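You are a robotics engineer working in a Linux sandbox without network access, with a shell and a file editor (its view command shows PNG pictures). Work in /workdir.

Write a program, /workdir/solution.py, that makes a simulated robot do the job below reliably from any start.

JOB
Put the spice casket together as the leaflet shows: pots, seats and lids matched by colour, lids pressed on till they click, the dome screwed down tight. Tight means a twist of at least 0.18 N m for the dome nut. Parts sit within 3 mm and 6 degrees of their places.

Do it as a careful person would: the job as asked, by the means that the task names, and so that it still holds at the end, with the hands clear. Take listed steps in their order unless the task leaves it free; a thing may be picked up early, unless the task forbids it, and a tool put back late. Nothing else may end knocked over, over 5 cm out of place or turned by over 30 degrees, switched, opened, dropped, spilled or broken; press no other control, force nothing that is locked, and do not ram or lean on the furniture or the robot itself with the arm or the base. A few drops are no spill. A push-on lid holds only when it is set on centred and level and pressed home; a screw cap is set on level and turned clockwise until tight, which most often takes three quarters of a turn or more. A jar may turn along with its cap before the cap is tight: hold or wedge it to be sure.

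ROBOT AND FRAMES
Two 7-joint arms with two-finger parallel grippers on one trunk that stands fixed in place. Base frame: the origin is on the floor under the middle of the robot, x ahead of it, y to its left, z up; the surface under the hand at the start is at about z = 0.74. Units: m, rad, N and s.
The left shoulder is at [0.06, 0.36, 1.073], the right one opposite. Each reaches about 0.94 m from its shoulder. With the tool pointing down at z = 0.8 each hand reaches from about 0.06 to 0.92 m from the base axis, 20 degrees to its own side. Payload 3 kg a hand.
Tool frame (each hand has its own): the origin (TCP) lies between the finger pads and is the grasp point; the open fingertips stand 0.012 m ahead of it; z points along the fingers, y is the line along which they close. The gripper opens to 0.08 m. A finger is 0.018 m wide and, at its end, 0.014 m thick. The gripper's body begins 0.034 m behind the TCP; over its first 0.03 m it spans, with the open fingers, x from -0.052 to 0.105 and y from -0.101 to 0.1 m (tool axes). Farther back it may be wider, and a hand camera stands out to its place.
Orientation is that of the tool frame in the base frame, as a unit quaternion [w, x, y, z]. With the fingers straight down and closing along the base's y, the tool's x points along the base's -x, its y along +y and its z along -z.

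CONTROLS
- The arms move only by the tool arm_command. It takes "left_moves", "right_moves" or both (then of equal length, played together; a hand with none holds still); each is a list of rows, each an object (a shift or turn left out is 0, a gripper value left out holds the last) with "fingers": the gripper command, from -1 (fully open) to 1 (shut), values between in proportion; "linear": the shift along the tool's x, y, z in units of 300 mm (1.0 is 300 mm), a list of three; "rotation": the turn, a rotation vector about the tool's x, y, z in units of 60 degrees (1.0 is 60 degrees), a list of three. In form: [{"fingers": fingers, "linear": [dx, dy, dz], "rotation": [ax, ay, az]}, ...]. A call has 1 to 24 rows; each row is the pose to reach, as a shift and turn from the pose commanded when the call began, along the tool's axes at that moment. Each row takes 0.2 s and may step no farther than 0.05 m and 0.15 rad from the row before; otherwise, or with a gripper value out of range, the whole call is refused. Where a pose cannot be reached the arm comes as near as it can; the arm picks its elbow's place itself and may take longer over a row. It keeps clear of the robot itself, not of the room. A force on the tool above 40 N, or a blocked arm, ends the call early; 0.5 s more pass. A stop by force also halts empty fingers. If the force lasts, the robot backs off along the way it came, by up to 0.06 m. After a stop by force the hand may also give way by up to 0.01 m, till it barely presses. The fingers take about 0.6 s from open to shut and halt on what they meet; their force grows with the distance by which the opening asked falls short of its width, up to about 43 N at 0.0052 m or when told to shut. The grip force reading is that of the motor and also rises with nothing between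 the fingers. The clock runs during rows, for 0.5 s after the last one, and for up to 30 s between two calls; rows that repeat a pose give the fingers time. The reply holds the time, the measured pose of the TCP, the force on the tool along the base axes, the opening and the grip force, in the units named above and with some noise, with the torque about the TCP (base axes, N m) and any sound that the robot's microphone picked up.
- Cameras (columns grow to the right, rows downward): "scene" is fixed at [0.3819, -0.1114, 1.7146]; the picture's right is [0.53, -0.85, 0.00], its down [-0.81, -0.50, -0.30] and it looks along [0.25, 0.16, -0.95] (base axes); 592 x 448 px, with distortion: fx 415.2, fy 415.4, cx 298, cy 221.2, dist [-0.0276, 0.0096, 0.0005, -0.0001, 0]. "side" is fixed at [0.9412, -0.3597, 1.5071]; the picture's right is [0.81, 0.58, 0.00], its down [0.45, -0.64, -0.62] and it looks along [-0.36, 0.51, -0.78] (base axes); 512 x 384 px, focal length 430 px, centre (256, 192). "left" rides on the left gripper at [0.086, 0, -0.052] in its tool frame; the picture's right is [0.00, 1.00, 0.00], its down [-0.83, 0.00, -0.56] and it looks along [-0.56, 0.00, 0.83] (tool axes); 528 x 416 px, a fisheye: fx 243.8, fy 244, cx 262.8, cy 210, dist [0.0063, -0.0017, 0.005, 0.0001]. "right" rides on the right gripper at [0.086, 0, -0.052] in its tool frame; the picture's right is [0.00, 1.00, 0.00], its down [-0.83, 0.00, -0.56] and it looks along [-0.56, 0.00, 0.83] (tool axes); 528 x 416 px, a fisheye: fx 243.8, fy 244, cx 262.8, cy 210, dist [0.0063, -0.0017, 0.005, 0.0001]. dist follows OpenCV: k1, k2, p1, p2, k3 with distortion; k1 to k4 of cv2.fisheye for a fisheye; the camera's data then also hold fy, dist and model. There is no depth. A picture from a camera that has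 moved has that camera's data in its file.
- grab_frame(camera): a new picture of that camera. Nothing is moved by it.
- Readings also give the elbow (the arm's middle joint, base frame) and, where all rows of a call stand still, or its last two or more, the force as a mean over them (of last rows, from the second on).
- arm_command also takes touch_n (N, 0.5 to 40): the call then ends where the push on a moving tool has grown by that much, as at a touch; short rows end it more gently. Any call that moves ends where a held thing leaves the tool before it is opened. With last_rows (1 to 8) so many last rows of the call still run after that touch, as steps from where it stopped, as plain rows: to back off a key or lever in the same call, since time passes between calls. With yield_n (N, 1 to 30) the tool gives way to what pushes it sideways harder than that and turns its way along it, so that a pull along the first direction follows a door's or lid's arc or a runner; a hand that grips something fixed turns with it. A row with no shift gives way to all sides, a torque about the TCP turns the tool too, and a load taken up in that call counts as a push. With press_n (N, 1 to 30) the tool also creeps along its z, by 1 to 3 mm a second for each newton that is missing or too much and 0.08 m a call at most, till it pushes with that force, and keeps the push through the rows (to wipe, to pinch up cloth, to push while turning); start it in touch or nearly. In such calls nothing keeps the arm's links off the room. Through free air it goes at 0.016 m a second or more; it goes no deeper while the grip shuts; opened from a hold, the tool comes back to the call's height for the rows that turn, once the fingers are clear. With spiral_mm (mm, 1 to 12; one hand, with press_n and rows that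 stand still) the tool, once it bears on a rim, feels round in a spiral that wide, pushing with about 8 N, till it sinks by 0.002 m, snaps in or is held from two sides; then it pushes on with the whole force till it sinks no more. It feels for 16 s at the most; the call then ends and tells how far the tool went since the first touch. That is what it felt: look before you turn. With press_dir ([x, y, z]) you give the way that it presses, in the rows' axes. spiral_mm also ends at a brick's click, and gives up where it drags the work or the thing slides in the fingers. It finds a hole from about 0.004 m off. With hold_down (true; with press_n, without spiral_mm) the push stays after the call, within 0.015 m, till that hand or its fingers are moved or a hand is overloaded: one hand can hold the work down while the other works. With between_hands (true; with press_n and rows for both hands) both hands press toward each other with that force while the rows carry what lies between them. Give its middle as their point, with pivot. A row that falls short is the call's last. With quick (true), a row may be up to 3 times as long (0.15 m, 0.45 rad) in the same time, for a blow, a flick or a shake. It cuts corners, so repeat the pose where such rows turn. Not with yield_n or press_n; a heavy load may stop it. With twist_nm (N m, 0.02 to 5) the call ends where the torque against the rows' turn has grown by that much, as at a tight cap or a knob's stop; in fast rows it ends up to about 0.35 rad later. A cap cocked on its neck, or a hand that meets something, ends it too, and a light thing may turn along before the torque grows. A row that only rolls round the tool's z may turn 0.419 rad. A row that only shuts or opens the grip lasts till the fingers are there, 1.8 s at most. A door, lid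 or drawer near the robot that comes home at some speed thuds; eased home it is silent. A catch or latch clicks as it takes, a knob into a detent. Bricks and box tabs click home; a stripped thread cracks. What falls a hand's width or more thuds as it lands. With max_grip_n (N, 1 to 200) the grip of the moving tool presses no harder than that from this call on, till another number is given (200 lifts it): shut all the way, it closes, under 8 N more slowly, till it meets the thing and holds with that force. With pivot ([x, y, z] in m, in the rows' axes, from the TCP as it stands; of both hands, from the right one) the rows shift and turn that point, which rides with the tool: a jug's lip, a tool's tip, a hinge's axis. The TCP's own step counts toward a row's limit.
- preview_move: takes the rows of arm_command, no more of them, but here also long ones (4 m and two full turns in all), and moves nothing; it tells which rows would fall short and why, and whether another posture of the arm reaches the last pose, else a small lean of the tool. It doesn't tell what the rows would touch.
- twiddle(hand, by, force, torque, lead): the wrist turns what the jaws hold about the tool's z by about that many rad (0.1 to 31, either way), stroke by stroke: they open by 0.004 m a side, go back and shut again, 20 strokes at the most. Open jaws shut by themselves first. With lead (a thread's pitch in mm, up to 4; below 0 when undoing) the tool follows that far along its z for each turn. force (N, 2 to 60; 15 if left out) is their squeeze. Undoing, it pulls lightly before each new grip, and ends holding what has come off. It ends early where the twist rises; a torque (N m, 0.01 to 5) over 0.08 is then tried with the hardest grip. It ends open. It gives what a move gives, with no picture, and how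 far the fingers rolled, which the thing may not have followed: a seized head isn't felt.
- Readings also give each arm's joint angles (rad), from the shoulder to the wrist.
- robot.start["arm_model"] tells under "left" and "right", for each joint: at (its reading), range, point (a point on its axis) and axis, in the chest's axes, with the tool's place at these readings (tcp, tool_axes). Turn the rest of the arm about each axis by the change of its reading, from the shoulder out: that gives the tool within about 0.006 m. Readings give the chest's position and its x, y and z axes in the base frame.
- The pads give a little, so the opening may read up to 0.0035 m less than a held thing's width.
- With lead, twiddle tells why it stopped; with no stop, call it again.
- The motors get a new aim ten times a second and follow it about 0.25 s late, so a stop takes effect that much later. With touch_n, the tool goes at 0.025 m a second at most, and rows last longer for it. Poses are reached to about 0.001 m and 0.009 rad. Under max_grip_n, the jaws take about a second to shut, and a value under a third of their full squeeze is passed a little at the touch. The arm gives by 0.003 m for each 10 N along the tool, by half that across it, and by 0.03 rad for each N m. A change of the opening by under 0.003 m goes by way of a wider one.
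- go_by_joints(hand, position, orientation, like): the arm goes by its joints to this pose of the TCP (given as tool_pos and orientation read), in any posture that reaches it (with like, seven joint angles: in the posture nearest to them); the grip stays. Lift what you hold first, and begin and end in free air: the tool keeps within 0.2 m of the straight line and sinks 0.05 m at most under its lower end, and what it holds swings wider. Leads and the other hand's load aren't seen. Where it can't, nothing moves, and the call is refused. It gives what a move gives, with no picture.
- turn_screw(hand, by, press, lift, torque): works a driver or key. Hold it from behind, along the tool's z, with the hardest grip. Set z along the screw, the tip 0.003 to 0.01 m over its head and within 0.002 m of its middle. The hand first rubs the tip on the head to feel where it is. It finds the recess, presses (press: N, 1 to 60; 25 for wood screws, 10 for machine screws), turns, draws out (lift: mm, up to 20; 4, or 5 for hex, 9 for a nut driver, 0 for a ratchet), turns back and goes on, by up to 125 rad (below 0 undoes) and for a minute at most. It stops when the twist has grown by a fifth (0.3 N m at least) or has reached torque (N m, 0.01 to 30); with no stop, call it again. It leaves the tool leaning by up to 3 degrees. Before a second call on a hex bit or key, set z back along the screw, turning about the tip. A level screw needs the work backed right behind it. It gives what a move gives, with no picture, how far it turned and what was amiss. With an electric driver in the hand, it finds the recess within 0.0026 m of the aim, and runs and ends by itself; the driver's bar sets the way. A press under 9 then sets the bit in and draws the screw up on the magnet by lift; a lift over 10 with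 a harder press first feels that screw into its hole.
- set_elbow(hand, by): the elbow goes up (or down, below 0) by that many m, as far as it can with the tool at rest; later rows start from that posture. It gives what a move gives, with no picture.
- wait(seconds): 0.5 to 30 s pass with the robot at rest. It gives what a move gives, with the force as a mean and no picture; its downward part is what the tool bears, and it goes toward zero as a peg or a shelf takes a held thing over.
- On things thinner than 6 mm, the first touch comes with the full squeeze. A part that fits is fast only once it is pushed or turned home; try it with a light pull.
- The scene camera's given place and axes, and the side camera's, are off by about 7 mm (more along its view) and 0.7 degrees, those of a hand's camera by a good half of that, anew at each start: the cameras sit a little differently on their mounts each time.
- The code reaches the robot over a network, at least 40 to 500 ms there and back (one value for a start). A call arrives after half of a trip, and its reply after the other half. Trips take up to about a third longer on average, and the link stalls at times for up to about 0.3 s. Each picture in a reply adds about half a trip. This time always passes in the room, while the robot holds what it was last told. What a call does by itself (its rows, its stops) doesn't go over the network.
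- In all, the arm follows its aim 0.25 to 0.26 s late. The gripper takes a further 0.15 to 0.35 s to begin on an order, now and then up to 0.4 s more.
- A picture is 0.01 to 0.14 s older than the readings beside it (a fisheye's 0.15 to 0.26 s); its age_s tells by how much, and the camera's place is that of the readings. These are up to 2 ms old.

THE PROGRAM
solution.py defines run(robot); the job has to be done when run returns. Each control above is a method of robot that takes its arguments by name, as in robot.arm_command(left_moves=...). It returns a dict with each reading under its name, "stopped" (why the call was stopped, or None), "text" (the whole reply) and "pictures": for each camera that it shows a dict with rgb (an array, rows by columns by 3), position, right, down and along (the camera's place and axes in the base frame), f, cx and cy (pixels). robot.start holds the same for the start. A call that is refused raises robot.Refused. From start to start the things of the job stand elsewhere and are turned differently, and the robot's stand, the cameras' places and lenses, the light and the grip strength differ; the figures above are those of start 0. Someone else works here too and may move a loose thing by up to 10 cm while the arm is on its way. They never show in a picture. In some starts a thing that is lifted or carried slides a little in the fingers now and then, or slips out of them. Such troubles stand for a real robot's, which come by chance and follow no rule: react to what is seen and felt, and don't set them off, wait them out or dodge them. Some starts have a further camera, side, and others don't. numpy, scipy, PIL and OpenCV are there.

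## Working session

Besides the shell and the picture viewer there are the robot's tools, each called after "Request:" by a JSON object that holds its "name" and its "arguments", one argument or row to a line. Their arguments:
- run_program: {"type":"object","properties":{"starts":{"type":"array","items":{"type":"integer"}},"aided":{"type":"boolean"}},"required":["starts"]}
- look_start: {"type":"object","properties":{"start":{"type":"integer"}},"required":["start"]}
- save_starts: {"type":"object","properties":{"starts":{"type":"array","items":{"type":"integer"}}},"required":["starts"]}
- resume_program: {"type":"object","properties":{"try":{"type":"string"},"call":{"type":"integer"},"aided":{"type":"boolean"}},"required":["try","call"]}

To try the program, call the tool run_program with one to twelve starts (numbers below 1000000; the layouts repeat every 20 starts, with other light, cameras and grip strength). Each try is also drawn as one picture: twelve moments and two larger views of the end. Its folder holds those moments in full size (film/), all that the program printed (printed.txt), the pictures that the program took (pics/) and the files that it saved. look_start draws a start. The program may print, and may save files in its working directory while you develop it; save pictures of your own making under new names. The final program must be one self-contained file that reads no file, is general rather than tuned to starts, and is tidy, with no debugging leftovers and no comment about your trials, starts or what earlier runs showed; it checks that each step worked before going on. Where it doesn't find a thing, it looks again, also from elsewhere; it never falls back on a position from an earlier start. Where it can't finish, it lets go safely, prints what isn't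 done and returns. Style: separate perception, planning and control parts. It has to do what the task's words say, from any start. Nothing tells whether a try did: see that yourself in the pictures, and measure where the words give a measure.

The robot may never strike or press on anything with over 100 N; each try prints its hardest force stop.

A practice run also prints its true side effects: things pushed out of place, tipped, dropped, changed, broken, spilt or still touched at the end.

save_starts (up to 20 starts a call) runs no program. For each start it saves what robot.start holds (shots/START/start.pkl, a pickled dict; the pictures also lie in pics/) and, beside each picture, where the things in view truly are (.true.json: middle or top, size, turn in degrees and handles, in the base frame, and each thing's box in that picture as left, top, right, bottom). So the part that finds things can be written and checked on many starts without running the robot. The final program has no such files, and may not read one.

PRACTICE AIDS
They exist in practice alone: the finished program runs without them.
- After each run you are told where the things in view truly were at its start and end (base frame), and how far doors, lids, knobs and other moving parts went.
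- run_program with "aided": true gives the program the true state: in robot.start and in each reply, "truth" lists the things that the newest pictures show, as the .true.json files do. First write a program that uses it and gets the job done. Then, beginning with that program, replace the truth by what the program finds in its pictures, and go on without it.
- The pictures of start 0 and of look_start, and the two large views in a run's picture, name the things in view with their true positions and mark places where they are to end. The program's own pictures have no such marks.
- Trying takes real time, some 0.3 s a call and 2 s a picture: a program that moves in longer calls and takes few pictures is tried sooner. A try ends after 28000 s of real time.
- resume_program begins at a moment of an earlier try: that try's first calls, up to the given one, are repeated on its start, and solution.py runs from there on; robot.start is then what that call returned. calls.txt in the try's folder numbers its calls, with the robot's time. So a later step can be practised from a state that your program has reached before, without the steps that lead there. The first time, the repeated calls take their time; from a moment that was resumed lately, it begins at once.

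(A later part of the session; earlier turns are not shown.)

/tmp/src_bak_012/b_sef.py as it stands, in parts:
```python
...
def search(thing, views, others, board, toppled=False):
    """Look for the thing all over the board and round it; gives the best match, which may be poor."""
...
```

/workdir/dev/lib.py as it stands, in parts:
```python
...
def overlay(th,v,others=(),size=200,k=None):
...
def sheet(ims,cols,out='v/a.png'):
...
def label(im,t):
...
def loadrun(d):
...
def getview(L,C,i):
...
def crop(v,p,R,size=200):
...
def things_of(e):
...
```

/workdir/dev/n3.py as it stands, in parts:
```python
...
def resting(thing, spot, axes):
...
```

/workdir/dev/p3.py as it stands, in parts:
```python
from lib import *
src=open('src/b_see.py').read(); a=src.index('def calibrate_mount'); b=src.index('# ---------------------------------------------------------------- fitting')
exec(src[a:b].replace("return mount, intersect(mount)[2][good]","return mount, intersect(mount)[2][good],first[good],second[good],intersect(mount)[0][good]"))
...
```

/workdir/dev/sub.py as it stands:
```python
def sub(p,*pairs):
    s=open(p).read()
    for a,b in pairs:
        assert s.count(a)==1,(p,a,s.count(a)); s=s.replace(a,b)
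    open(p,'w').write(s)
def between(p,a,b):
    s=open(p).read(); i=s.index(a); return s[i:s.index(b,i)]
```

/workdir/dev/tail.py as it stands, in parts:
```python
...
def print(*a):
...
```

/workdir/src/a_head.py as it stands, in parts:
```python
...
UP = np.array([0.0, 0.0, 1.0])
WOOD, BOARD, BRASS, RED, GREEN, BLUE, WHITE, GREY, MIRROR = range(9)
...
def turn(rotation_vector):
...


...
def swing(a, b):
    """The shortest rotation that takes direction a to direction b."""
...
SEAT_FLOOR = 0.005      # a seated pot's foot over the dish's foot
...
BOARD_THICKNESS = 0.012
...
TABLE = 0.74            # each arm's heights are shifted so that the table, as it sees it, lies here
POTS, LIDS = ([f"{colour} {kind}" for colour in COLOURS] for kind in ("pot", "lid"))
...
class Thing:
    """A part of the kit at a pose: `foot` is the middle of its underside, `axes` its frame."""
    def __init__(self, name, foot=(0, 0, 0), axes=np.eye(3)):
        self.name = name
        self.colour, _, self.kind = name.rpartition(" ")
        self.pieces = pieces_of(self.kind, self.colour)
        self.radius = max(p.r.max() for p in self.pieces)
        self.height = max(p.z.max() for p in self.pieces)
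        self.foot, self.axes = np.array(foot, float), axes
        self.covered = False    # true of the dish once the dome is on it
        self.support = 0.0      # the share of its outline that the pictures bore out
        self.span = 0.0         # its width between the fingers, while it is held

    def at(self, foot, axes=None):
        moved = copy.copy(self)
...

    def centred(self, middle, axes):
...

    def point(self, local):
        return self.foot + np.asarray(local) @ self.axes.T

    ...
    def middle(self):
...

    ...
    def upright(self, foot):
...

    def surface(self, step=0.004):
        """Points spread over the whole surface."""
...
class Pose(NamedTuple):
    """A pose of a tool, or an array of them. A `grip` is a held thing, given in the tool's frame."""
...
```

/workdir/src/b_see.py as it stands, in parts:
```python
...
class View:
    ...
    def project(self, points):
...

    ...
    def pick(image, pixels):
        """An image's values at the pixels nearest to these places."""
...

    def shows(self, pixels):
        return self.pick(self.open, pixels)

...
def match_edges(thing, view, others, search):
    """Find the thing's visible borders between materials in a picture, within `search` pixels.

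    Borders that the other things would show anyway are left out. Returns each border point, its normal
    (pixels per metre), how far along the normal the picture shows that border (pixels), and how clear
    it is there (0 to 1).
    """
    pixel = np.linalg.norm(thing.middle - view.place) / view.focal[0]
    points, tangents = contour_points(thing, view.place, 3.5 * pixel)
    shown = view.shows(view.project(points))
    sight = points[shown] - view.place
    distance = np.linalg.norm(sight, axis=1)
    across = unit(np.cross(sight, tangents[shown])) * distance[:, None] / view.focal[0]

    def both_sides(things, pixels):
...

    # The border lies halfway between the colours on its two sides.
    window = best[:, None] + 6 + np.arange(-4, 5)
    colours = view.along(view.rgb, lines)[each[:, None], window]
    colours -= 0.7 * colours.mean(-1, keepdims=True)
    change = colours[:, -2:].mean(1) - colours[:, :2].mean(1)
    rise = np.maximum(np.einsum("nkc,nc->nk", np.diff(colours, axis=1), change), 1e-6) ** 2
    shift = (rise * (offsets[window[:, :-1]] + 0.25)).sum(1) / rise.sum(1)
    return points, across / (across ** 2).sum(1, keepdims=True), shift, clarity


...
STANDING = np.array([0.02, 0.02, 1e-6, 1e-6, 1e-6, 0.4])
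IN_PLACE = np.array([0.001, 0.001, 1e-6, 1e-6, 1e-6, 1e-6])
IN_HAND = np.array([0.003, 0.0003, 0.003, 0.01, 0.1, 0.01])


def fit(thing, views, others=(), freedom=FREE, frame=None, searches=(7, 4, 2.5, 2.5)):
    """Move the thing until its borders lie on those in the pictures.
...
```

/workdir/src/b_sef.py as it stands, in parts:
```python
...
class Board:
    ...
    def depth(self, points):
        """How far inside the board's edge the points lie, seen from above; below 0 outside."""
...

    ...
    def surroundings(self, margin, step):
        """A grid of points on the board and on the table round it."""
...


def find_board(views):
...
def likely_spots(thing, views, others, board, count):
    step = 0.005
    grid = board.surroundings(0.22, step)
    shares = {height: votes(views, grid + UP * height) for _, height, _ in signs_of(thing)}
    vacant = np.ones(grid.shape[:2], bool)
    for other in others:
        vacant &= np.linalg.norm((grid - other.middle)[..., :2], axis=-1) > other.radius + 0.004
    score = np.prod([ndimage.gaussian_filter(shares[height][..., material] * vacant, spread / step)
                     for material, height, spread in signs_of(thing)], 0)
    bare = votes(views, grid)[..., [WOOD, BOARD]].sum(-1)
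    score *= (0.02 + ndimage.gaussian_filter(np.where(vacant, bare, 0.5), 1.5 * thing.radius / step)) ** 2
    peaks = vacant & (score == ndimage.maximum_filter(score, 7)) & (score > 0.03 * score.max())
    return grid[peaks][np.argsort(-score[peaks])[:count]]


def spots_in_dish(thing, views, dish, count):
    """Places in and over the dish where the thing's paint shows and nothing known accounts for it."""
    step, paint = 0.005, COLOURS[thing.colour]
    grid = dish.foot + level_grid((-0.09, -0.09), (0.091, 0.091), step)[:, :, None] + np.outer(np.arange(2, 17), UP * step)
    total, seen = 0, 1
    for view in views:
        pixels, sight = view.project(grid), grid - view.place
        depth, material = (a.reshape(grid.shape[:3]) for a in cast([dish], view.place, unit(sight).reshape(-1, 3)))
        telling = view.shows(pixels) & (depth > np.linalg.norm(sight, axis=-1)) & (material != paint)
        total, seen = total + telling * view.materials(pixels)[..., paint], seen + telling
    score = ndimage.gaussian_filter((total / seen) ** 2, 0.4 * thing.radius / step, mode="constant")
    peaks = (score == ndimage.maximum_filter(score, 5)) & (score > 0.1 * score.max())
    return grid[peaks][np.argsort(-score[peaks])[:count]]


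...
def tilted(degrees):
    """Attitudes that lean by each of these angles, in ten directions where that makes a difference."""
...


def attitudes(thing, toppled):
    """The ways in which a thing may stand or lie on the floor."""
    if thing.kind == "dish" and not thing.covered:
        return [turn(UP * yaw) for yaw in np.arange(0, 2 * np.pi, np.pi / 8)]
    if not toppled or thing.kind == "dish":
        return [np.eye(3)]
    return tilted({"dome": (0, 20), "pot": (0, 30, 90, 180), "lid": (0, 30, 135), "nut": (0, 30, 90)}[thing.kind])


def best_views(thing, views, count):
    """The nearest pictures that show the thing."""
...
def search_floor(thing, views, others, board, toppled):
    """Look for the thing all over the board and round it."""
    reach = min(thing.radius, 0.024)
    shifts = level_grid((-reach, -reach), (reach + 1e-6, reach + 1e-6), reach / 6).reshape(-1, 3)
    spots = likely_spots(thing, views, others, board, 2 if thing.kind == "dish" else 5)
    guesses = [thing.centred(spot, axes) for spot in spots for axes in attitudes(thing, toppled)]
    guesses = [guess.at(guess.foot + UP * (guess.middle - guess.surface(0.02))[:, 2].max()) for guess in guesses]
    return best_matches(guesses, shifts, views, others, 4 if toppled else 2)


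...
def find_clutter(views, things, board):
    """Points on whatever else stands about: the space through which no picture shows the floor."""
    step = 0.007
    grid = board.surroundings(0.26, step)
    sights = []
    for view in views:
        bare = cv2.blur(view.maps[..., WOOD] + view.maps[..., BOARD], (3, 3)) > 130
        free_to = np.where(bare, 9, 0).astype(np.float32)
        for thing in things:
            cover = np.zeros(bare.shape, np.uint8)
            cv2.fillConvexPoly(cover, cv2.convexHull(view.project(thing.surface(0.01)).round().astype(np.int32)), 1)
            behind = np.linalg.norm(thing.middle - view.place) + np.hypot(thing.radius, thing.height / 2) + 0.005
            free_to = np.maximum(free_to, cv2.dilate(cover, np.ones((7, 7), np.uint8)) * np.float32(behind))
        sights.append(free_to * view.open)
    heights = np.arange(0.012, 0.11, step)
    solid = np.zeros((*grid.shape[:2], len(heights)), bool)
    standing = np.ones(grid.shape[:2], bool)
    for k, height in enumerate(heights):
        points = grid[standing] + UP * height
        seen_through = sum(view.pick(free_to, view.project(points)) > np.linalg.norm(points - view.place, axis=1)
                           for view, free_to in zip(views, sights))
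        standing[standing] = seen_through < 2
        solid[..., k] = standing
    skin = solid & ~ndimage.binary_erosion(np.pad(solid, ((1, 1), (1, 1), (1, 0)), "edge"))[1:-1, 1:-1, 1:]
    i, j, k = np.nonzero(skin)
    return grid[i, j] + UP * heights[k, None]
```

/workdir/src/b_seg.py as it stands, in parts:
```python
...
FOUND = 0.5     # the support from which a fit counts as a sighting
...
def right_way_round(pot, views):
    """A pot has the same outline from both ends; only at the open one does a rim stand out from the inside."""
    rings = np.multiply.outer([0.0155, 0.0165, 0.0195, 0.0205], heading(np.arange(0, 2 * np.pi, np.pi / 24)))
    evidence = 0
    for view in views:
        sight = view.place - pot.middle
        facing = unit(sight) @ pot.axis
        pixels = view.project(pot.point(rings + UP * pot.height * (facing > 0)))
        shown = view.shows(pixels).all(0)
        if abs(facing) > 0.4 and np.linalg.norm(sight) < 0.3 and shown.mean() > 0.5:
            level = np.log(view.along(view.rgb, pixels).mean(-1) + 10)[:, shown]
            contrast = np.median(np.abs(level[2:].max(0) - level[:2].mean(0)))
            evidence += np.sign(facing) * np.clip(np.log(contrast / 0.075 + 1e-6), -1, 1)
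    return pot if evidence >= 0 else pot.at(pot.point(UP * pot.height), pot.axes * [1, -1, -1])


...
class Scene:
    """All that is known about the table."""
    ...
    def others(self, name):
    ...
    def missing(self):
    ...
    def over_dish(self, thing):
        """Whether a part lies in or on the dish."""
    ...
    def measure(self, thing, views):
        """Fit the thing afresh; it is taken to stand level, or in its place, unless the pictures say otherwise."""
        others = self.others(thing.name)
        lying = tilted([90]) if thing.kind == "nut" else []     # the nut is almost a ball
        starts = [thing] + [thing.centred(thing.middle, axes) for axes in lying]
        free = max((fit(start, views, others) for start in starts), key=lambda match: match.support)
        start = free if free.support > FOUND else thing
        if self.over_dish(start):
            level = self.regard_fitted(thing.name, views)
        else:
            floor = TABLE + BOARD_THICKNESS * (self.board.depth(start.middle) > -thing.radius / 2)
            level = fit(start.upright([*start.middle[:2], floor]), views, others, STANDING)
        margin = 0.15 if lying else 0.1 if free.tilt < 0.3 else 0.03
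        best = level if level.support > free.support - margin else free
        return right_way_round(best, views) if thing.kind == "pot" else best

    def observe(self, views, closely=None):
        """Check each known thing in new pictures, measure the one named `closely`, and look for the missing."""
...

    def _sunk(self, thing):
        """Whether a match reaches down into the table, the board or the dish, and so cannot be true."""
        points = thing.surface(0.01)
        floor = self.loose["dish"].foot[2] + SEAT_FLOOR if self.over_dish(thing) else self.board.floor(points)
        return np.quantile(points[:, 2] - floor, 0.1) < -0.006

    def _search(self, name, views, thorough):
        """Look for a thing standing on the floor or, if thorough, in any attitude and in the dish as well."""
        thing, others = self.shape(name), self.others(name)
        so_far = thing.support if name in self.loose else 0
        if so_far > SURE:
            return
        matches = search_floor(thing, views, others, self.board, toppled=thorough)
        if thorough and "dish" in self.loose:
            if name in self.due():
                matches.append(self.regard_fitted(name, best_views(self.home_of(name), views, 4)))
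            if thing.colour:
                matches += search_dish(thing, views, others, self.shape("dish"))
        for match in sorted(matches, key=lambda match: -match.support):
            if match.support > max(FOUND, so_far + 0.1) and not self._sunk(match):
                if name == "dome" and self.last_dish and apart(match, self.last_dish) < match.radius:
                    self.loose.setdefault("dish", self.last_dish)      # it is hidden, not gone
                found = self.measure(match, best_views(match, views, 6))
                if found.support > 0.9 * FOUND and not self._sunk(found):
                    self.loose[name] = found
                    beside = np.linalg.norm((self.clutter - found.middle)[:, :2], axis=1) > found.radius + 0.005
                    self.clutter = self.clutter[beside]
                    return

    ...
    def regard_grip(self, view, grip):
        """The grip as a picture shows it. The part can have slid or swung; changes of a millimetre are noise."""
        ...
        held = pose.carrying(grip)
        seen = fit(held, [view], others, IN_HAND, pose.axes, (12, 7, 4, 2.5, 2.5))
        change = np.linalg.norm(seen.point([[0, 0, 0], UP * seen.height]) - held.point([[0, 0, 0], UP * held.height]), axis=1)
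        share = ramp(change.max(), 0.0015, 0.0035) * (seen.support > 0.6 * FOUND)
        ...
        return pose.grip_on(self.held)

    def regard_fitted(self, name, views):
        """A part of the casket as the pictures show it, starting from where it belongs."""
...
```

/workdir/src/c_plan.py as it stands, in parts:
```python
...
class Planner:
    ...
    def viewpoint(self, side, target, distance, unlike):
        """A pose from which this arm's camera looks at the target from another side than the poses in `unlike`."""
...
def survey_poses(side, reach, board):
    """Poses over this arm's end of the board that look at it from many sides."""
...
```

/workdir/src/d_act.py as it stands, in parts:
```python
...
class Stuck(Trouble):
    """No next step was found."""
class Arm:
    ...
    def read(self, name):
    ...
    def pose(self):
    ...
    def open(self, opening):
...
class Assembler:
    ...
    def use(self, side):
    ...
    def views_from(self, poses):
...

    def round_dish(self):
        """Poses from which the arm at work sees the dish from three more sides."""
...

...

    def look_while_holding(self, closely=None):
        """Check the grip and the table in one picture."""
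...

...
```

```bash
cd /workdir; python - <<'EOF'
import sys; sys.path.insert(0,'dev')
from sub import *
sub('src/a_head.py',
('''        self.span = 0.0         # its width between the fingers, while it is held
''','''        self.span = 0.0         # its width between the fingers, while it is held
        self.mouth = np.zeros(3)    # of a pot: the way in which it has been seen to open; the longer, the surer
'''),
('''    def point(self, local):
''','''    def resting(self, spot, axes):
        """The thing in this attitude, with its middle over a spot of the floor and its lowest point on it."""
        thing = self.centred(spot, axes)
        return thing.at(thing.foot + UP * (spot - thing.surface(0.02))[:, 2].max())

    def point(self, local):
'''))
sub('src/b_see.py',
('''IN_HAND = np.array([0.003, 0.0003, 0.003, 0.01, 0.1, 0.01])
''','''IN_HAND = np.array([0.001, 0.0003, 0.003, 0.01, 0.1, 0.01])
NUT_IN_HAND = np.array([0.001, 0.0003, 0.003, 0.01, 0.02, 0.01])
'''),
('''    def shows(self, pixels):
''','''    def cover(self, thing):
        """The pixels of a thing's outline, filled and a little widened."""
        mask = np.zeros(self.open.shape, np.uint8)
        cv2.fillConvexPoly(mask, cv2.convexHull(self.project(thing.surface(0.01)).round().astype(np.int32)), 1)
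        return cv2.dilate(mask, np.ones((7, 7), np.uint8)) > 0

    def shows(self, pixels):
'''))
sub('src/b_sef.py',
('''            cover = np.zeros(bare.shape, np.uint8)
            cv2.fillConvexPoly(cover, cv2.convexHull(view.project(thing.surface(0.01)).round().astype(np.int32)), 1)
''',''),
('cv2.dilate(cover, np.ones((7, 7), np.uint8)) * np.float32(behind)','view.cover(thing) * np.float32(behind)'),
('''    return tilted({"dome": (0, 20), "pot": (0, 30, 90, 180), "lid": (0, 30, 135), "nut": (0, 30, 90)}[thing.kind])
''','''    return tilted({"dome": (0, 20), "pot": (0, 30, 90, 180), "lid": (0, 30, 140), "nut": (0, 90, 138)}[thing.kind])
'''),
('''    guesses = [thing.centred(spot, axes) for spot in spots for axes in attitudes(thing, toppled)]
    guesses = [guess.at(guess.foot + UP * (guess.middle - guess.surface(0.02))[:, 2].max()) for guess in guesses]
''','''    guesses = [thing.resting(spot, axes) for spot in spots for axes in attitudes(thing, toppled)]
'''),
('''def spots_in_dish(''','''def stray_brass(views, things, board, count):
    """Places on the floor where the pictures show brass that none of these things accounts for."""
    step = 0.01
    grid = board.surroundings(0.36, step)
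    total, seen = 0, 0
    for view in views:
        telling = view.open & ~np.any([view.cover(thing) for thing in things] + [~view.open], 0)
        brass = cv2.blur(view.maps[..., BRASS] * telling, (5, 5)) / 255
        points = grid + UP * 0.012
        pixels = view.project(points)
        weight = view.pick(telling, pixels) / ((points - view.place) ** 2).sum(-1)
        total, seen = total + weight * view.pick(brass, pixels), seen + weight
    score = ndimage.gaussian_filter(total / (seen + 2), 1)
    peaks = (score == ndimage.maximum_filter(score, 9)) & (score > 0.1)
    return grid[peaks][np.argsort(-score[peaks])[:count]], np.sort(score[peaks])[::-1][:count]


def spots_in_dish('''))
sub('src/b_seg.py',
('''    return pot if evidence >= 0 else pot.at(pot.point(UP * pot.height), pot.axes * [1, -1, -1])
''','''    before = pot.mouth @ pot.axis
    pot = pot.centred(pot.middle, pot.axes * ([1, 1, 1] if evidence + before >= 0 else [1, -1, -1]))
    pot.mouth = pot.axis * max(abs(before), abs(evidence) + 0.3)
    return pot
'''),
(between('src/b_seg.py','''        lying = tilted([90])''','''        best = level if'''),
'''        free = fit(thing, views, others)
        start = free if free.support > FOUND else thing
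        if self.over_dish(start):
            level = self.regard_fitted(thing.name, views)
        else:
            spot = np.r_[start.middle[:2], TABLE + BOARD_THICKNESS * (self.board.depth(start.middle) > -thing.radius / 2)]
            ways = attitudes(thing, toppled=True) if thing.kind == "nut" else [start.upright(spot).axes]
            level = max((fit(thing.resting(spot, axes), views, others, STANDING) for axes in ways),
                        key=lambda match: match.support - 0.04 * (match.tilt > 0.1))
        margin = 0.2 if thing.kind == "nut" else 0.1 if free.tilt < 0.3 else 0.03
'''),
('''        seen = fit(held, [view], others, IN_HAND, pose.axes, (12, 7, 4, 2.5, 2.5))
''','''        plumb = Pose(pose.place, swing(pose.axes[:, 2], -UP) @ pose.axes)
        seen = fit(held, [view], others, NUT_IN_HAND if held.kind == "nut" else IN_HAND, plumb, (12, 7, 4, 2.5, 2.5))
'''))
EOF
cat > dev/a1.py <<'EOF'
exec(open('/workdir/dev/lib.py').read())
def scene_at(L,C,i):
    T={}
    for e in L[:i+1]:
        if e['truth']: T.update(things_of(e))
    return T
for d,name,sets in (('017_start88','green lid',None),('017_start92','dome',None),('017_start92','white lid',None)):
    L,C=loadrun(d); V0=[getview(L,C,i) for i,e in enumerate(L) if e['tag']=='cal']; board=find_board(V0)
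    import re
    last=None; pics=[]
    for l in open(f'runs/{d}/log.txt'):
        m=re.search(r'picture (\d+)',l)
        if m: last=int(m.group(1))
        if 'MISSING' in l and name in l: pics.append(last)
    print(d,name,pics,board)
    for a in range(pics[0]-2,min(pics[-1],pics[0]+22),5):
        I=list(range(a,a+5)); V=[getview(L,C,i) for i in I]; T=scene_at(L,C,I[-1])
        th=[t.centred(t.true_mid,t.axes) for n,t in T.items() if n!=name]
        t=time.process_time(); s,sc=stray_brass(V,th,board,5)
        print(I,'true',T[name].true_mid,[(tuple((p[:2]*1000).round().astype(int).tolist()),round(float(x),2)) for p,x in zip(s,sc)],round(time.process_time()-t,1))
EOF
export OMP_NUM_THREADS=1; python dev/a1.py
```

```text
017_start88 green lid [46, 49, 51, 53, 55, 57, 60, 62, 64, 66, 68, 71, 73, 75, 77, 79, 82, 84, 86, 88, 90] Board(centre=array([0.72, 0.12, 0.74]), axes=array([[ 0.01, -1.  ,  0.  ],
       [ 1.  ,  0.01,  0.  ],
       [ 0.  ,  0.  ,  1.  ]]), half=array([0.3 , 0.12]))
[44, 45, 46, 47, 48] true [0.91 0.48 0.75] [((921, 513), 0.46), ((709, -414), 0.41), ((701, -324), 0.35), ((590, -333), 0.34), ((1200, 400), 0.33)] 0.2
[49, 50, 51, 52, 53] true [0.91 0.48 0.75] [((911, 483), 0.63), ((1157, 190), 0.44), ((619, -423), 0.4), ((620, -333), 0.34), ((916, 133), 0.33)] 0.2
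[54, 55, 56, 57, 58] true [0.91 0.48 0.75] [((911, 483), 0.79), ((1108, 301), 0.39), ((1199, 340), 0.38), ((1038, 232), 0.32), ((690, -364), 0.32)] 0.2
[59, 60, 61, 62, 63] true [0.91 0.48 0.75] [((911, 483), 0.6), ((618, -493), 0.51), ((1109, 311), 0.46), ((729, -484), 0.42), ((610, -393), 0.41)] 0.2
[64, 65, 66, 67, 68] true [0.91 0.48 0.75] [((911, 483), 0.43), ((916, 143), 0.29), ((995, 62), 0.25), ((1201, 500), 0.22), ((1150, 450), 0.21)] 0.2
017_start92 dome [100, 103, 105, 107, 109, 111, 114, 116, 118, 120, 122, 125, 127, 129, 131, 133, 136, 138, 140, 142, 144] Board(centre=array([0.72, 0.23, 0.74]), axes=array([[ 0., -1.,  0.],
       [ 1.,  0.,  0.],
       [ 0.,  0.,  1.]]), half=array([0.3 , 0.12]))
[98, 99, 100, 101, 102] true [0.39 0.22 0.79] [((687, 431), 0.5), ((647, -239), 0.31), ((587, -269), 0.27), ((1027, -89), 0.22), ((347, 211), 0.2)] 0.2
[103, 104, 105, 106, 107] true [0.39 0.22 0.79] [((367, 281), 0.78), ((277, 261), 0.53), ((1197, 131), 0.42), ((907, 171), 0.36), ((587, 881), 0.33)] 0.2
[108, 109, 110, 111, 112] true [0.39 0.22 0.79] [((297, 171), 0.55), ((357, 241), 0.55), ((697, -259), 0.36), ((1127, 261), 0.35), ((1137, 181), 0.35)] 0.2
[113, 114, 115, 116, 117] true [0.39 0.22 0.79] [((1197, 231), 0.48), ((617, -379), 0.48), ((277, 261), 0.47), ((1007, -9), 0.44), ((727, -389), 0.41)] 0.2
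[118, 119, 120, 121, 122] true [0.39 0.22 0.79] [((427, 171), 0.51), ((317, 321), 0.34), ((897, 171), 0.26), ((637, -319), 0.2), ((1087, 331), 0.2)] 0.2
017_start92 white lid [55, 58, 60, 62, 64, 66, 69, 71, 73, 75, 77] Board(centre=array([0.72, 0.23, 0.74]), axes=array([[ 0., -1.,  0.],
       [ 1.,  0.,  0.],
       [ 0.,  0.,  1.]]), half=array([0.3 , 0.12]))
[53, 54, 55, 56, 57] true [0.51 0.24 0.79] [((917, 161), 0.38), ((647, -239), 0.36), ((1197, 151), 0.3), ((607, 871), 0.29), ((517, 881), 0.27)] 0.2
[58, 59, 60, 61, 62] true [0.51 0.24 0.79] [((907, 171), 0.38), ((1197, 131), 0.37), ((617, -149), 0.32), ((597, 881), 0.3), ((1047, 201), 0.3)] 0.2
[63, 64, 65, 66, 67] true [0.51 0.24 0.79] [((1127, 251), 0.36), ((697, -259), 0.35), ((1137, 191), 0.35), ((597, -369), 0.33), ((897, 171), 0.32)] 0.2
[68, 69, 70, 71, 72] true [0.51 0.24 0.79] [((1197, 231), 0.49), ((617, -379), 0.49), ((1007, -9), 0.44), ((617, -289), 0.39), ((907, 171), 0.33)] 0.2
[73, 74, 75, 76, 77] true [0.51 0.24 0.79] [((907, 161), 0.27), ((637, -319), 0.22), ((1097, 341), 0.21), ((617, -219), 0.16), ((617, -119), 0.16)] 0.2
```

```bash
cd /workdir; python - <<'EOF'
import sys; sys.path.insert(0,'dev')
from sub import *
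sub('src/b_sef.py',
(between('src/b_sef.py','def stray_brass','def spots_in_dish'),'''def stray_brass(views, things, board, count):
    """Places on the floor where the pictures show brass that none of these things accounts for."""
    grid = board.surroundings(0.3, 0.01)
    points, total, seen = grid + UP * 0.012, 0, 8
    for view in views:
        telling = ~np.any([~view.open] + [view.cover(thing) for thing in things], 0)
        pixels = view.project(points)
        weight = view.pick(telling, pixels) / ((points - view.place) ** 2).sum(-1)
        total += weight * view.pick(cv2.blur(view.maps[..., BRASS] * telling, (5, 5)), pixels) / 255
        seen += weight
    score = ndimage.gaussian_filter(total / seen, 1)
    peaks = (score == ndimage.maximum_filter(score, 9)) & (score > 0.1)
    return grid[peaks][np.argsort(-score[peaks])[:count]]


'''),
('board.surroundings(0.22, step)','board.surroundings(0.26, step)'),
('''    guesses = [thing.resting(''','''    if toppled and thing.radius < 0.03:      # its paint may be out of sight
        spots = np.r_[spots, stray_brass(views, others, board, 2)]
    guesses = [thing.resting('''))
sub('src/d_act.py',
(between('src/d_act.py','    def round_dish','    def look_while_holding'),'''    def round_about(self, target, distance, count):
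        """Poses from which the arm at work sees a point from so many more sides."""
        seen_from = [self.arm.pose]
        while len(seen_from) <= count:
            pose = self.planner.viewpoint(self.arm.side, target, distance, seen_from).pose
            if not pose:
                return
            seen_from.append(pose)
            yield pose

    def round_dish(self):
        dish = self.scene.loose.get("dish")
        return self.round_about(dish.point(UP * 0.04), 0.2, 3) if dish else ()

    def search_rounds(self, views):
        """Groups of poses for a search: round the dish, high up, at any stray brass in the views, along the board."""
        scene, arm = self.scene, self.arm
        yield self.round_dish()
        yield chain(*(self.round_about(target, 0.35, 1) for target in wide_targets(arm.side, scene.board)))
        for spot in stray_brass(views, scene.others(None), scene.board, 3) if views else ():
            yield self.round_about(spot + UP * 0.02, 0.2, 2)
        poses = survey_poses(arm.side, arm.reach, scene.board)
        yield from (poses[:4], poses[4:])

    def look_for(self, names):
        """Look round, with one hand and then the other, until the places of these things are known."""
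        def lost():
            return [name for name in self.scene.missing() if name in names]

        first = self.arm.side if self.arm else "left"
        for side in sorted(self.arms, key=lambda side: side != first):
            if lost():
                self.use(side)
                views = []
                for poses in self.search_rounds(views):
                    new = list(self.views_from(poses))
                    views += new
                    if new:
                        self.scene.observe(views)
                    if not lost():
                        return
        if lost():
            raise Stuck("not found: " + ", ".join(lost()))

'''))
s=open('src/c_plan.py').read()
s+='''

def wide_targets(side, board):
    """Points before and behind this arm's end of the board, to be looked at from high up."""
    return board.centre + np.array([[-0.17, 0.25, 0], [0.17, 0.25, 0]]) * [1, 1 if side == "left" else -1, 1]
'''
open('src/c_plan.py','w').write(s)
EOF
cat > dev/a2.py <<'EOF'
exec(open('/workdir/dev/lib.py').read())
def scene_at(L,C,i):
    T={}
    for e in L[:i+1]:
        if e['truth']: T.update(things_of(e))
    return T
def mkscene(L,C,i,name,fitted):
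    V0=[getview(L,C,i) for i,e in enumerate(L) if e['tag']=='cal']; sc=Scene(find_board(V0)); T=scene_at(L,C,i)
    sc.fitted=fitted; sc.loose={n:t.centred(t.true_mid,t.axes) for n,t in T.items() if n!=name and n not in fitted}
    d=T['dish']; sc.loose['dish']=d
    return sc,T
for d,name,fitted,sets in (('017_start88','green lid',POTS+['red lid'],[range(47,50),range(47,52),range(47,54),range(47,58)]),('017_start92','dome',POTS+LIDS,[range(101,104),range(101,106),range(101,108),range(101,112)])):
    L,C=loadrun(d)
    for I in sets:
        sc,T=mkscene(L,C,I[-1],name,fitted); V=[getview(L,C,i) for i in I]
        print('  hints',(stray_brass(V,sc.others(None),sc.board,3)[:,:2]*1000).round().tolist())
        t=time.process_time(); sc._search(name,V,False); sc._search(name,V,True); f=sc.loose.get(name)
        print(d,I,T[name].true_mid,T[name].true_tilt,f and ((f.middle-T[name].true_mid)*1000,np.degrees(f.tilt),f.support),round(time.process_time()-t,1))
EOF
export OMP_NUM_THREADS=1; python dev/a2.py
```

```text
  hints [[1036.0, 102.0], [712.0, -204.0], [609.0, -423.0]]
017_start88 range(47, 50) [0.91 0.48 0.75] 141 (array([-326.42,  216.3 ,    6.92]), np.float64(40.057701560185066), np.float64(0.4666666666666667)) 8.3
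  hints [[901.0, 473.0], [906.0, 143.0], [712.0, -204.0]]
017_start88 range(47, 52) [0.91 0.48 0.75] 141 (array([ 2.17,  3.38, -2.19]), np.float64(144.10912998586224), np.float64(0.75)) 9.6
  hints [[901.0, 473.0], [906.0, 143.0], [702.0, -204.0]]
017_start88 range(47, 54) [0.91 0.48 0.75] 141 None 12.2
  hints [[911.0, 483.0], [906.0, 143.0], [1109.0, 321.0]]
017_start88 range(47, 58) [0.91 0.48 0.75] 141 (array([-0.  , -0.23,  0.31]), np.float64(140.39605396570138), np.float64(0.8709677419354839)) 16.4
  hints [[377.0, 271.0], [927.0, 171.0], [637.0, -239.0]]
017_start92 range(101, 104) [0.39 0.22 0.79] 11 None 4.1
  hints [[377.0, 271.0], [907.0, 171.0], [1137.0, 141.0]]
017_start92 range(101, 106) [0.39 0.22 0.79] 11 None 5.1
  hints [[377.0, 271.0], [907.0, 171.0], [1137.0, 141.0]]
017_start92 range(101, 108) [0.39 0.22 0.79] 11 None 5.5
  hints [[377.0, 271.0], [907.0, 181.0], [1047.0, 201.0]]
017_start92 range(101, 112) [0.39 0.22 0.79] 11 None 6.1
```

```bash
cd /workdir; cat > dev/a3.py <<'EOF'
exec(open('/workdir/dev/lib.py').read())
ims=[]
L,C=loadrun('017_start88')
for i in (47,48,49): v=getview(L,C,i); ims.append(label(crop(v,np.array([0.587,0.70,0.759]),0.08,260),f'{i} d{np.linalg.norm(v.place-[0.587,0.70,0.759]):.2f}'))
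for i in (50,): v=getview(L,C,i); ims.append(label(crop(v,np.array([0.712,-0.204,0.759]),0.08,260),str(i)))
L,C=loadrun('017_start92')
for i in range(100,112): v=getview(L,C,i); ims.append(label(cv2.resize(np.ascontiguousarray(v.rgb[::-1,::-1,::-1]),(260,260)),str(i)))
sheet(ims,4)
EOF
python dev/a3.py
```

```text
(no output)
```

View /workdir/v/a.png

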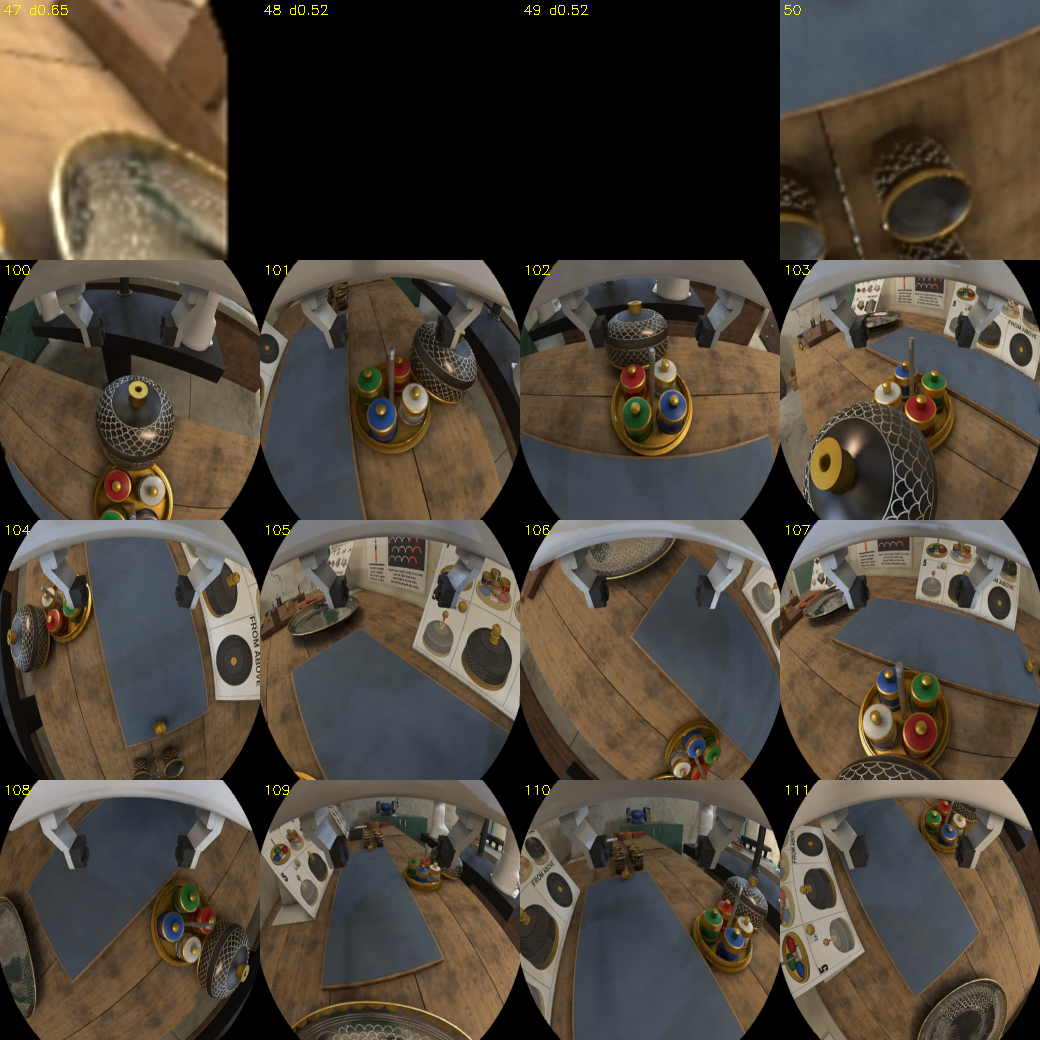

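```bash
cd /workdir; cat > dev/a4.py <<'EOF'
exec(open('/workdir/dev/a2.py').read().split('for d,name')[0])
L,C=loadrun('017_start92'); name='dome'; ims=[]
for I in ([100],[101,102,103],[100,101,102,103,104]):
    sc,T=mkscene(L,C,I[-1],name,POTS+LIDS); V=[getview(L,C,i) for i in I]; th=Thing(name); others=sc.others(name)
    print(I,T[name].true_mid*1000,(likely_spots(th,V,others,sc.board,5)*1000).round())
    for m in search_floor(th,V,others,sc.board,True): print('   ',(m.middle-T[name].true_mid)*1000,np.degrees(m.tilt).round(),round(m.support,2))
    t=th.centred(T[name].true_mid,turn([0,-0.19,0])); m=fit(t,V,others); print('  from truth',(m.middle-T[name].true_mid)*1000,np.degrees(m.tilt).round(),round(m.support,2))
    if len(I)==5: ims=[overlay(m,v,others,260) for v in V[:4]]
sheet(ims,4)
EOF
python dev/a4.py
```

```text
[100] [390. 223. 794.] [[ 382.  221.  740.]
 [ 442. -184.  740.]
 [ 462.  191.  740.]
 [ 407.  326.  740.]]
    [-6.14 -1.07 -1.22] 2.0 0.47
    [-11.88  -2.5    7.96] 17.0 0.34
    [-9.34 -0.31  4.56] 9.0 0.34
    [-7.29 -2.53 -1.01] 3.0 0.46
  from truth [-1.01 -0.62  0.72] 9.0 0.45
[101, 102, 103] [390. 223. 794.] [[382. 226. 740.]
 [362. 446. 740.]
 [762.  66. 752.]
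 [462. 181. 740.]
 [857.  71. 740.]]
    [-4.05  0.56  0.26] 5.0 0.31
    [ 2.28 -6.85 14.57] 15.0 0.17
    [ 3.5   5.71 11.11] 16.0 0.17
    [-5.53 -7.17 11.45] 21.0 0.15
  from truth [ 0.12 -0.26  1.07] 11.0 0.44
[100, 101, 102, 103, 104] [390. 223. 794.] [[382. 226. 740.]
 [837. 146. 752.]
 [362. 446. 740.]
 [462. 186. 740.]
 [887.  31. 740.]]
    [-2.24 -9.41 14.29] 18.0 0.16
    [-5.4  -6.71 13.79] 17.0 0.18
    [-5.44 -0.57  0.4 ] 1.0 0.31
    [-9.9   1.71 16.15] 22.0 0.19
  from truth [-0.23 -0.52  1.12] 10.0 0.42
```

View /workdir/v/a.png

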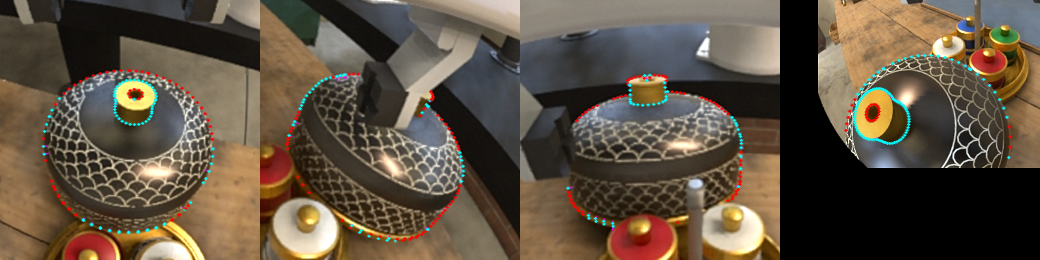

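```bash
cd /workdir; python - <<'EOF'
import sys; sys.path.insert(0,'dev')
from sub import *
sub('src/b_see.py',
('''    return points, across / (across ** 2).sum(1, keepdims=True), shift, clarity
''','''    telling = (material.max(0) != GREY) | (material.min(0) >= 0) | (maps[..., GREY].mean(1) < 0.8)
    return tuple(a[telling] for a in (points, across / (across ** 2).sum(1, keepdims=True), shift, clarity))
'''),
('''    Borders that the other things would show anyway are left out. Returns each border point, its normal
    (pixels per metre), how far along the normal the picture shows that border (pixels), and how clear
    it is there (0 to 1).
''','''    Borders that the other things would show anyway are left out, and so is grey before a grey background.
    Returns each border point, its normal (pixels per metre), how far along the normal the picture shows
    that border (pixels), and how clear it is there (0 to 1).
'''))
sub('src/b_seg.py',
('''    def _sunk(self, thing):
        """Whether a match reaches down into the table, the board or the dish, and so cannot be true."""
        points = thing.surface(0.01)
        floor = self.loose["dish"].foot[2] + SEAT_FLOOR if self.over_dish(thing) else self.board.floor(points)
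        return np.quantile(points[:, 2] - floor, 0.1) < -0.006
''','''    def _credible(self, thing, views):
        """Whether a match was seen from near enough and does not reach down into the table, the board or the dish."""
        points = thing.surface(0.01)
        floor = self.loose["dish"].foot[2] + SEAT_FLOOR if self.over_dish(thing) else self.board.floor(points)
        distance = np.linalg.norm(best_views(thing, views, 1)[0].place - thing.middle)
        return distance < 0.45 and np.quantile(points[:, 2] - floor, 0.1) > -0.006
'''),
('and not self._sunk(match):','and self._credible(match, views):'),
('and not self._sunk(found):','and self._credible(found, views):'))
EOF
export OMP_NUM_THREADS=1; python dev/a4.py; python dev/a2.py
cat > dev/a5.py <<'EOF'
exec(open('/workdir/dev/lib.py').read())
for d in sys.argv[1:]:
    L,C=loadrun(d); I=[i for i,e in enumerate(L) if e['tag']=='cal']; V=[getview(L,C,i) for i in I]
    T={}
    for i in I: T.update(things_of(L[i]))
    board=find_board(V); th=Thing('dome'); out=[]
    for W in (V,V[2:5],V[5:8],V[10:13],V[3:4],V[12:13]):
        ms=search_floor(th,W,[],board,False)+search_floor(th,W,[T['dome'].centred(T['dome'].true_mid,np.eye(3))],board,True)
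        good=[m.support for m in ms if np.linalg.norm(m.middle-T['dome'].true_mid)<0.02]; bad=[m.support for m in ms if np.linalg.norm(m.middle-T['dome'].true_mid)>0.02]
        out.append(f'{max(good,default=0):.2f}/{max(bad,default=0):.2f}')
    print(d,out,flush=True)
EOF
(python dev/a5.py $(cd runs; ls -d 017*) > /tmp/o1 & python dev/a5.py $(cd runs; ls -d 016*|head -10) > /tmp/o2; wait); cat /tmp/o1 /tmp/o2
```

```text
[100] [390. 223. 794.] [[ 382.  221.  740.]
 [ 442. -184.  740.]
 [ 462.  191.  740.]
 [ 407.  326.  740.]]
    [-6.21 -1.03 -1.31] 2.0 0.64
    [-8.36 -3.04  1.  ] 6.0 0.55
    [-8.72 -0.73  1.  ] 5.0 0.54
    [-6.97 -2.46 -0.42] 3.0 0.58
  from truth [-1.07 -0.51  0.62] 9.0 0.55
[101, 102, 103] [390. 223. 794.] [[382. 226. 740.]
 [362. 446. 740.]
 [762.  66. 752.]
 [462. 181. 740.]
 [857.  71. 740.]]
    [-3.8   0.59  0.28] 5.0 0.38
    [ 2.18 -6.42 14.49] 14.0 0.18
    [ 3.51  5.27 11.5 ] 15.0 0.22
    [-5.51 -7.09 11.39] 21.0 0.17
  from truth [ 0.17 -0.22  1.05] 11.0 0.48
[100, 101, 102, 103, 104] [390. 223. 794.] [[382. 226. 740.]
 [837. 146. 752.]
 [362. 446. 740.]
 [462. 186. 740.]
 [887.  31. 740.]]
    [-2.07 -9.62 14.15] 19.0 0.19
    [-5.06 -6.93 12.79] 17.0 0.21
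    [-5.5  -0.4   0.26] 1.0 0.39
    [-10.     2.45  15.74] 22.0 0.24
  from truth [-0.21 -0.46  1.09] 10.0 0.47
  hints [[1036.0, 102.0], [712.0, -204.0], [609.0, -423.0]]
017_start88 range(47, 50) [0.91 0.48 0.75] 141 None 8.1
  hints [[901.0, 473.0], [906.0, 143.0], [712.0, -204.0]]
017_start88 range(47, 52) [0.91 0.48 0.75] 141 None 9.1
  hints [[901.0, 473.0], [906.0, 143.0], [702.0, -204.0]]
017_start88 range(47, 54) [0.91 0.48 0.75] 141 None 11.5
  hints [[911.0, 483.0], [906.0, 143.0], [1109.0, 321.0]]
017_start88 range(47, 58) [0.91 0.48 0.75] 141 (array([-0.  , -0.23,  0.31]), np.float64(140.39605396570138), np.float64(0.8709677419354839)) 15.6
  hints [[377.0, 271.0], [927.0, 171.0], [637.0, -239.0]]
017_start92 range(101, 104) [0.39 0.22 0.79] 11 None 3.9
  hints [[377.0, 271.0], [907.0, 171.0], [1137.0, 141.0]]
017_start92 range(101, 106) [0.39 0.22 0.79] 11 None 5.3
  hints [[377.0, 271.0], [907.0, 171.0], [1137.0, 141.0]]
017_start92 range(101, 108) [0.39 0.22 0.79] 11 None 5.3
  hints [[377.0, 271.0], [907.0, 181.0], [1047.0, 201.0]]
017_start92 range(101, 112) [0.39 0.22 0.79] 11 None 6.0
017_start74 ['0.80/0.36', '0.77/0.51', '0.77/0.41', '0.00/0.20', '0.83/0.30', '0.00/0.25']
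017_start82 ['0.77/0.42', '0.81/0.42', '0.74/0.31', '0.00/0.24', '0.75/0.35', '0.00/0.37']
017_start83 ['0.78/0.22', '0.79/0.40', '0.74/0.23', '0.00/0.35', '0.85/0.39', '0.00/0.33']
017_start84 ['0.79/0.41', '0.83/0.42', '0.78/0.46', '0.00/0.45', '0.87/0.21', '0.00/0.34']
017_start85 ['0.84/0.33', '0.79/0.46', '0.87/0.33', '0.00/0.27', '0.83/0.25', '0.00/0.29']
017_start88 ['0.81/0.29', '0.85/0.37', '0.80/0.24', '0.73/0.47', '0.72/0.38', '0.00/0.32']
017_start89 ['0.80/0.38', '0.82/0.42', '0.78/0.25', '0.00/0.25', '0.88/0.20', '0.00/0.33']
017_start90 ['0.85/0.43', '0.78/0.50', '0.82/0.25', '0.61/0.22', '0.71/0.16', '0.00/0.38']
017_start91 ['0.83/0.44', '0.80/0.49', '0.82/0.41', '0.57/0.57', '0.73/0.29', '0.60/0.32']
017_start92 ['0.82/0.45', '0.79/0.51', '0.82/0.39', '0.00/0.51', '0.00/0.26', '0.00/0.26']
016_start73 ['0.81/0.39', '0.78/0.49', '0.76/0.27', '0.00/0.26', '0.00/0.33', '0.00/0.36']
016_start74 ['0.82/0.38', '0.79/0.50', '0.80/0.29', '0.00/0.19', '0.85/0.30', '0.00/0.25']
016_start75 ['0.81/0.36', '0.82/0.44', '0.79/0.32', '0.00/0.19', '0.00/0.35', '0.00/0.34']
016_start76 ['0.82/0.28', '0.81/0.44', '0.84/0.21', '0.00/0.30', '0.00/0.19', '0.00/0.26']
016_start77 ['0.79/0.45', '0.82/0.42', '0.81/0.18', '0.00/0.23', '0.87/0.23', '0.00/0.36']
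016_start78 ['0.76/0.33', '0.79/0.48', '0.78/0.31', '0.00/0.20', '0.00/0.40', '0.00/0.25']
016_start79 ['0.83/0.29', '0.81/0.37', '0.85/0.29', '0.00/0.24', '0.00/0.30', '0.00/0.32']
016_start80 ['0.83/0.46', '0.80/0.46', '0.84/0.30', '0.00/0.29', '0.00/0.23', '0.00/0.38']
016_start81 ['0.80/0.36', '0.78/0.40', '0.83/0.37', '0.79/0.17', '0.00/0.33', '0.00/0.28']
016_start86 ['0.77/0.36', '0.77/0.50', '0.79/0.12', '0.00/0.22', '0.00/0.24', '0.00/0.36']
```

```bash
cd /workdir; python - <<'EOF'
import sys; sys.path.insert(0,'dev')
from sub import *
sub('src/b_see.py',
('''    telling = (material.max(0) != GREY) | (material.min(0) >= 0) | (maps[..., GREY].mean(1) < 0.8)
    return tuple(a[telling] for a in (points, across / (across ** 2).sum(1, keepdims=True), shift, clarity))
''','''    return points, across / (across ** 2).sum(1, keepdims=True), shift, clarity
'''),
('''    Borders that the other things would show anyway are left out, and so is grey before a grey background.
    Returns each border point, its normal (pixels per metre), how far along the normal the picture shows
    that border (pixels), and how clear it is there (0 to 1).
''','''    Borders that the other things would show anyway are left out. Returns each border point, its normal
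    (pixels per metre), how far along the normal the picture shows that border (pixels), and how clear
    it is there (0 to 1).
'''))
EOF
export OMP_NUM_THREADS=1
sed -i "s/bad=\[m.support for m in ms if np.linalg.norm(m.middle-T\['dome'\].true_mid)>0.02\]/bad=[m.support for m in ms if np.linalg.norm(m.middle-T['dome'].true_mid)>0.02 and np.linalg.norm(best_views(m,W,1)[0].place-m.middle)<0.45]/" dev/a5.py
(python dev/a5.py $(cd runs; ls -d 017*) > /tmp/o1 & python dev/a5.py $(cd runs; ls -d 016*|head -10) > /tmp/o2; wait); cat /tmp/o1 /tmp/o2
```

```text
017_start74 ['0.78/0.16', '0.73/0.14', '0.76/0.00', '0.00/0.15', '0.83/0.26', '0.00/0.25']
017_start82 ['0.77/0.21', '0.79/0.23', '0.72/0.17', '0.00/0.20', '0.76/0.36', '0.00/0.32']
017_start83 ['0.78/0.17', '0.76/0.22', '0.75/0.21', '0.00/0.27', '0.85/0.30', '0.00/0.30']
017_start84 ['0.78/0.00', '0.80/0.12', '0.78/0.21', '0.00/0.17', '0.87/0.19', '0.00/0.30']
017_start85 ['0.83/0.22', '0.77/0.21', '0.86/0.28', '0.00/0.19', '0.83/0.18', '0.00/0.35']
017_start88 ['0.81/0.13', '0.83/0.19', '0.78/0.00', '0.72/0.16', '0.72/0.20', '0.00/0.33']
017_start89 ['0.80/0.21', '0.79/0.14', '0.79/0.25', '0.00/0.20', '0.87/0.21', '0.00/0.31']
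017_start90 ['0.84/0.21', '0.77/0.29', '0.82/0.19', '0.63/0.18', '0.71/0.13', '0.00/0.26']
017_start91 ['0.82/0.20', '0.79/0.40', '0.82/0.23', '0.56/0.30', '0.73/0.24', '0.58/0.22']
017_start92 ['0.81/0.20', '0.76/0.21', '0.80/0.18', '0.00/0.26', '0.00/0.26', '0.00/0.24']
016_start73 ['0.80/0.27', '0.77/0.00', '0.77/0.26', '0.00/0.19', '0.00/0.30', '0.00/0.36']
016_start74 ['0.80/0.25', '0.76/0.11', '0.80/0.19', '0.00/0.15', '0.85/0.28', '0.00/0.24']
016_start75 ['0.80/0.21', '0.78/0.18', '0.80/0.00', '0.00/0.14', '0.00/0.35', '0.00/0.22']
016_start76 ['0.81/0.10', '0.78/0.20', '0.83/0.21', '0.00/0.20', '0.00/0.18', '0.00/0.24']
016_start77 ['0.78/0.21', '0.80/0.21', '0.81/0.13', '0.00/0.16', '0.87/0.23', '0.00/0.28']
016_start78 ['0.75/0.21', '0.75/0.00', '0.78/0.27', '0.00/0.18', '0.00/0.39', '0.00/0.26']
016_start79 ['0.81/0.19', '0.78/0.20', '0.84/0.00', '0.00/0.17', '0.00/0.27', '0.00/0.32']
016_start80 ['0.84/0.21', '0.79/0.16', '0.82/0.28', '0.00/0.16', '0.00/0.22', '0.00/0.40']
016_start81 ['0.79/0.00', '0.74/0.15', '0.83/0.00', '0.77/0.09', '0.00/0.30', '0.00/0.21']
016_start86 ['0.76/0.21', '0.76/0.00', '0.79/0.10', '0.00/0.19', '0.00/0.19', '0.00/0.30']
```

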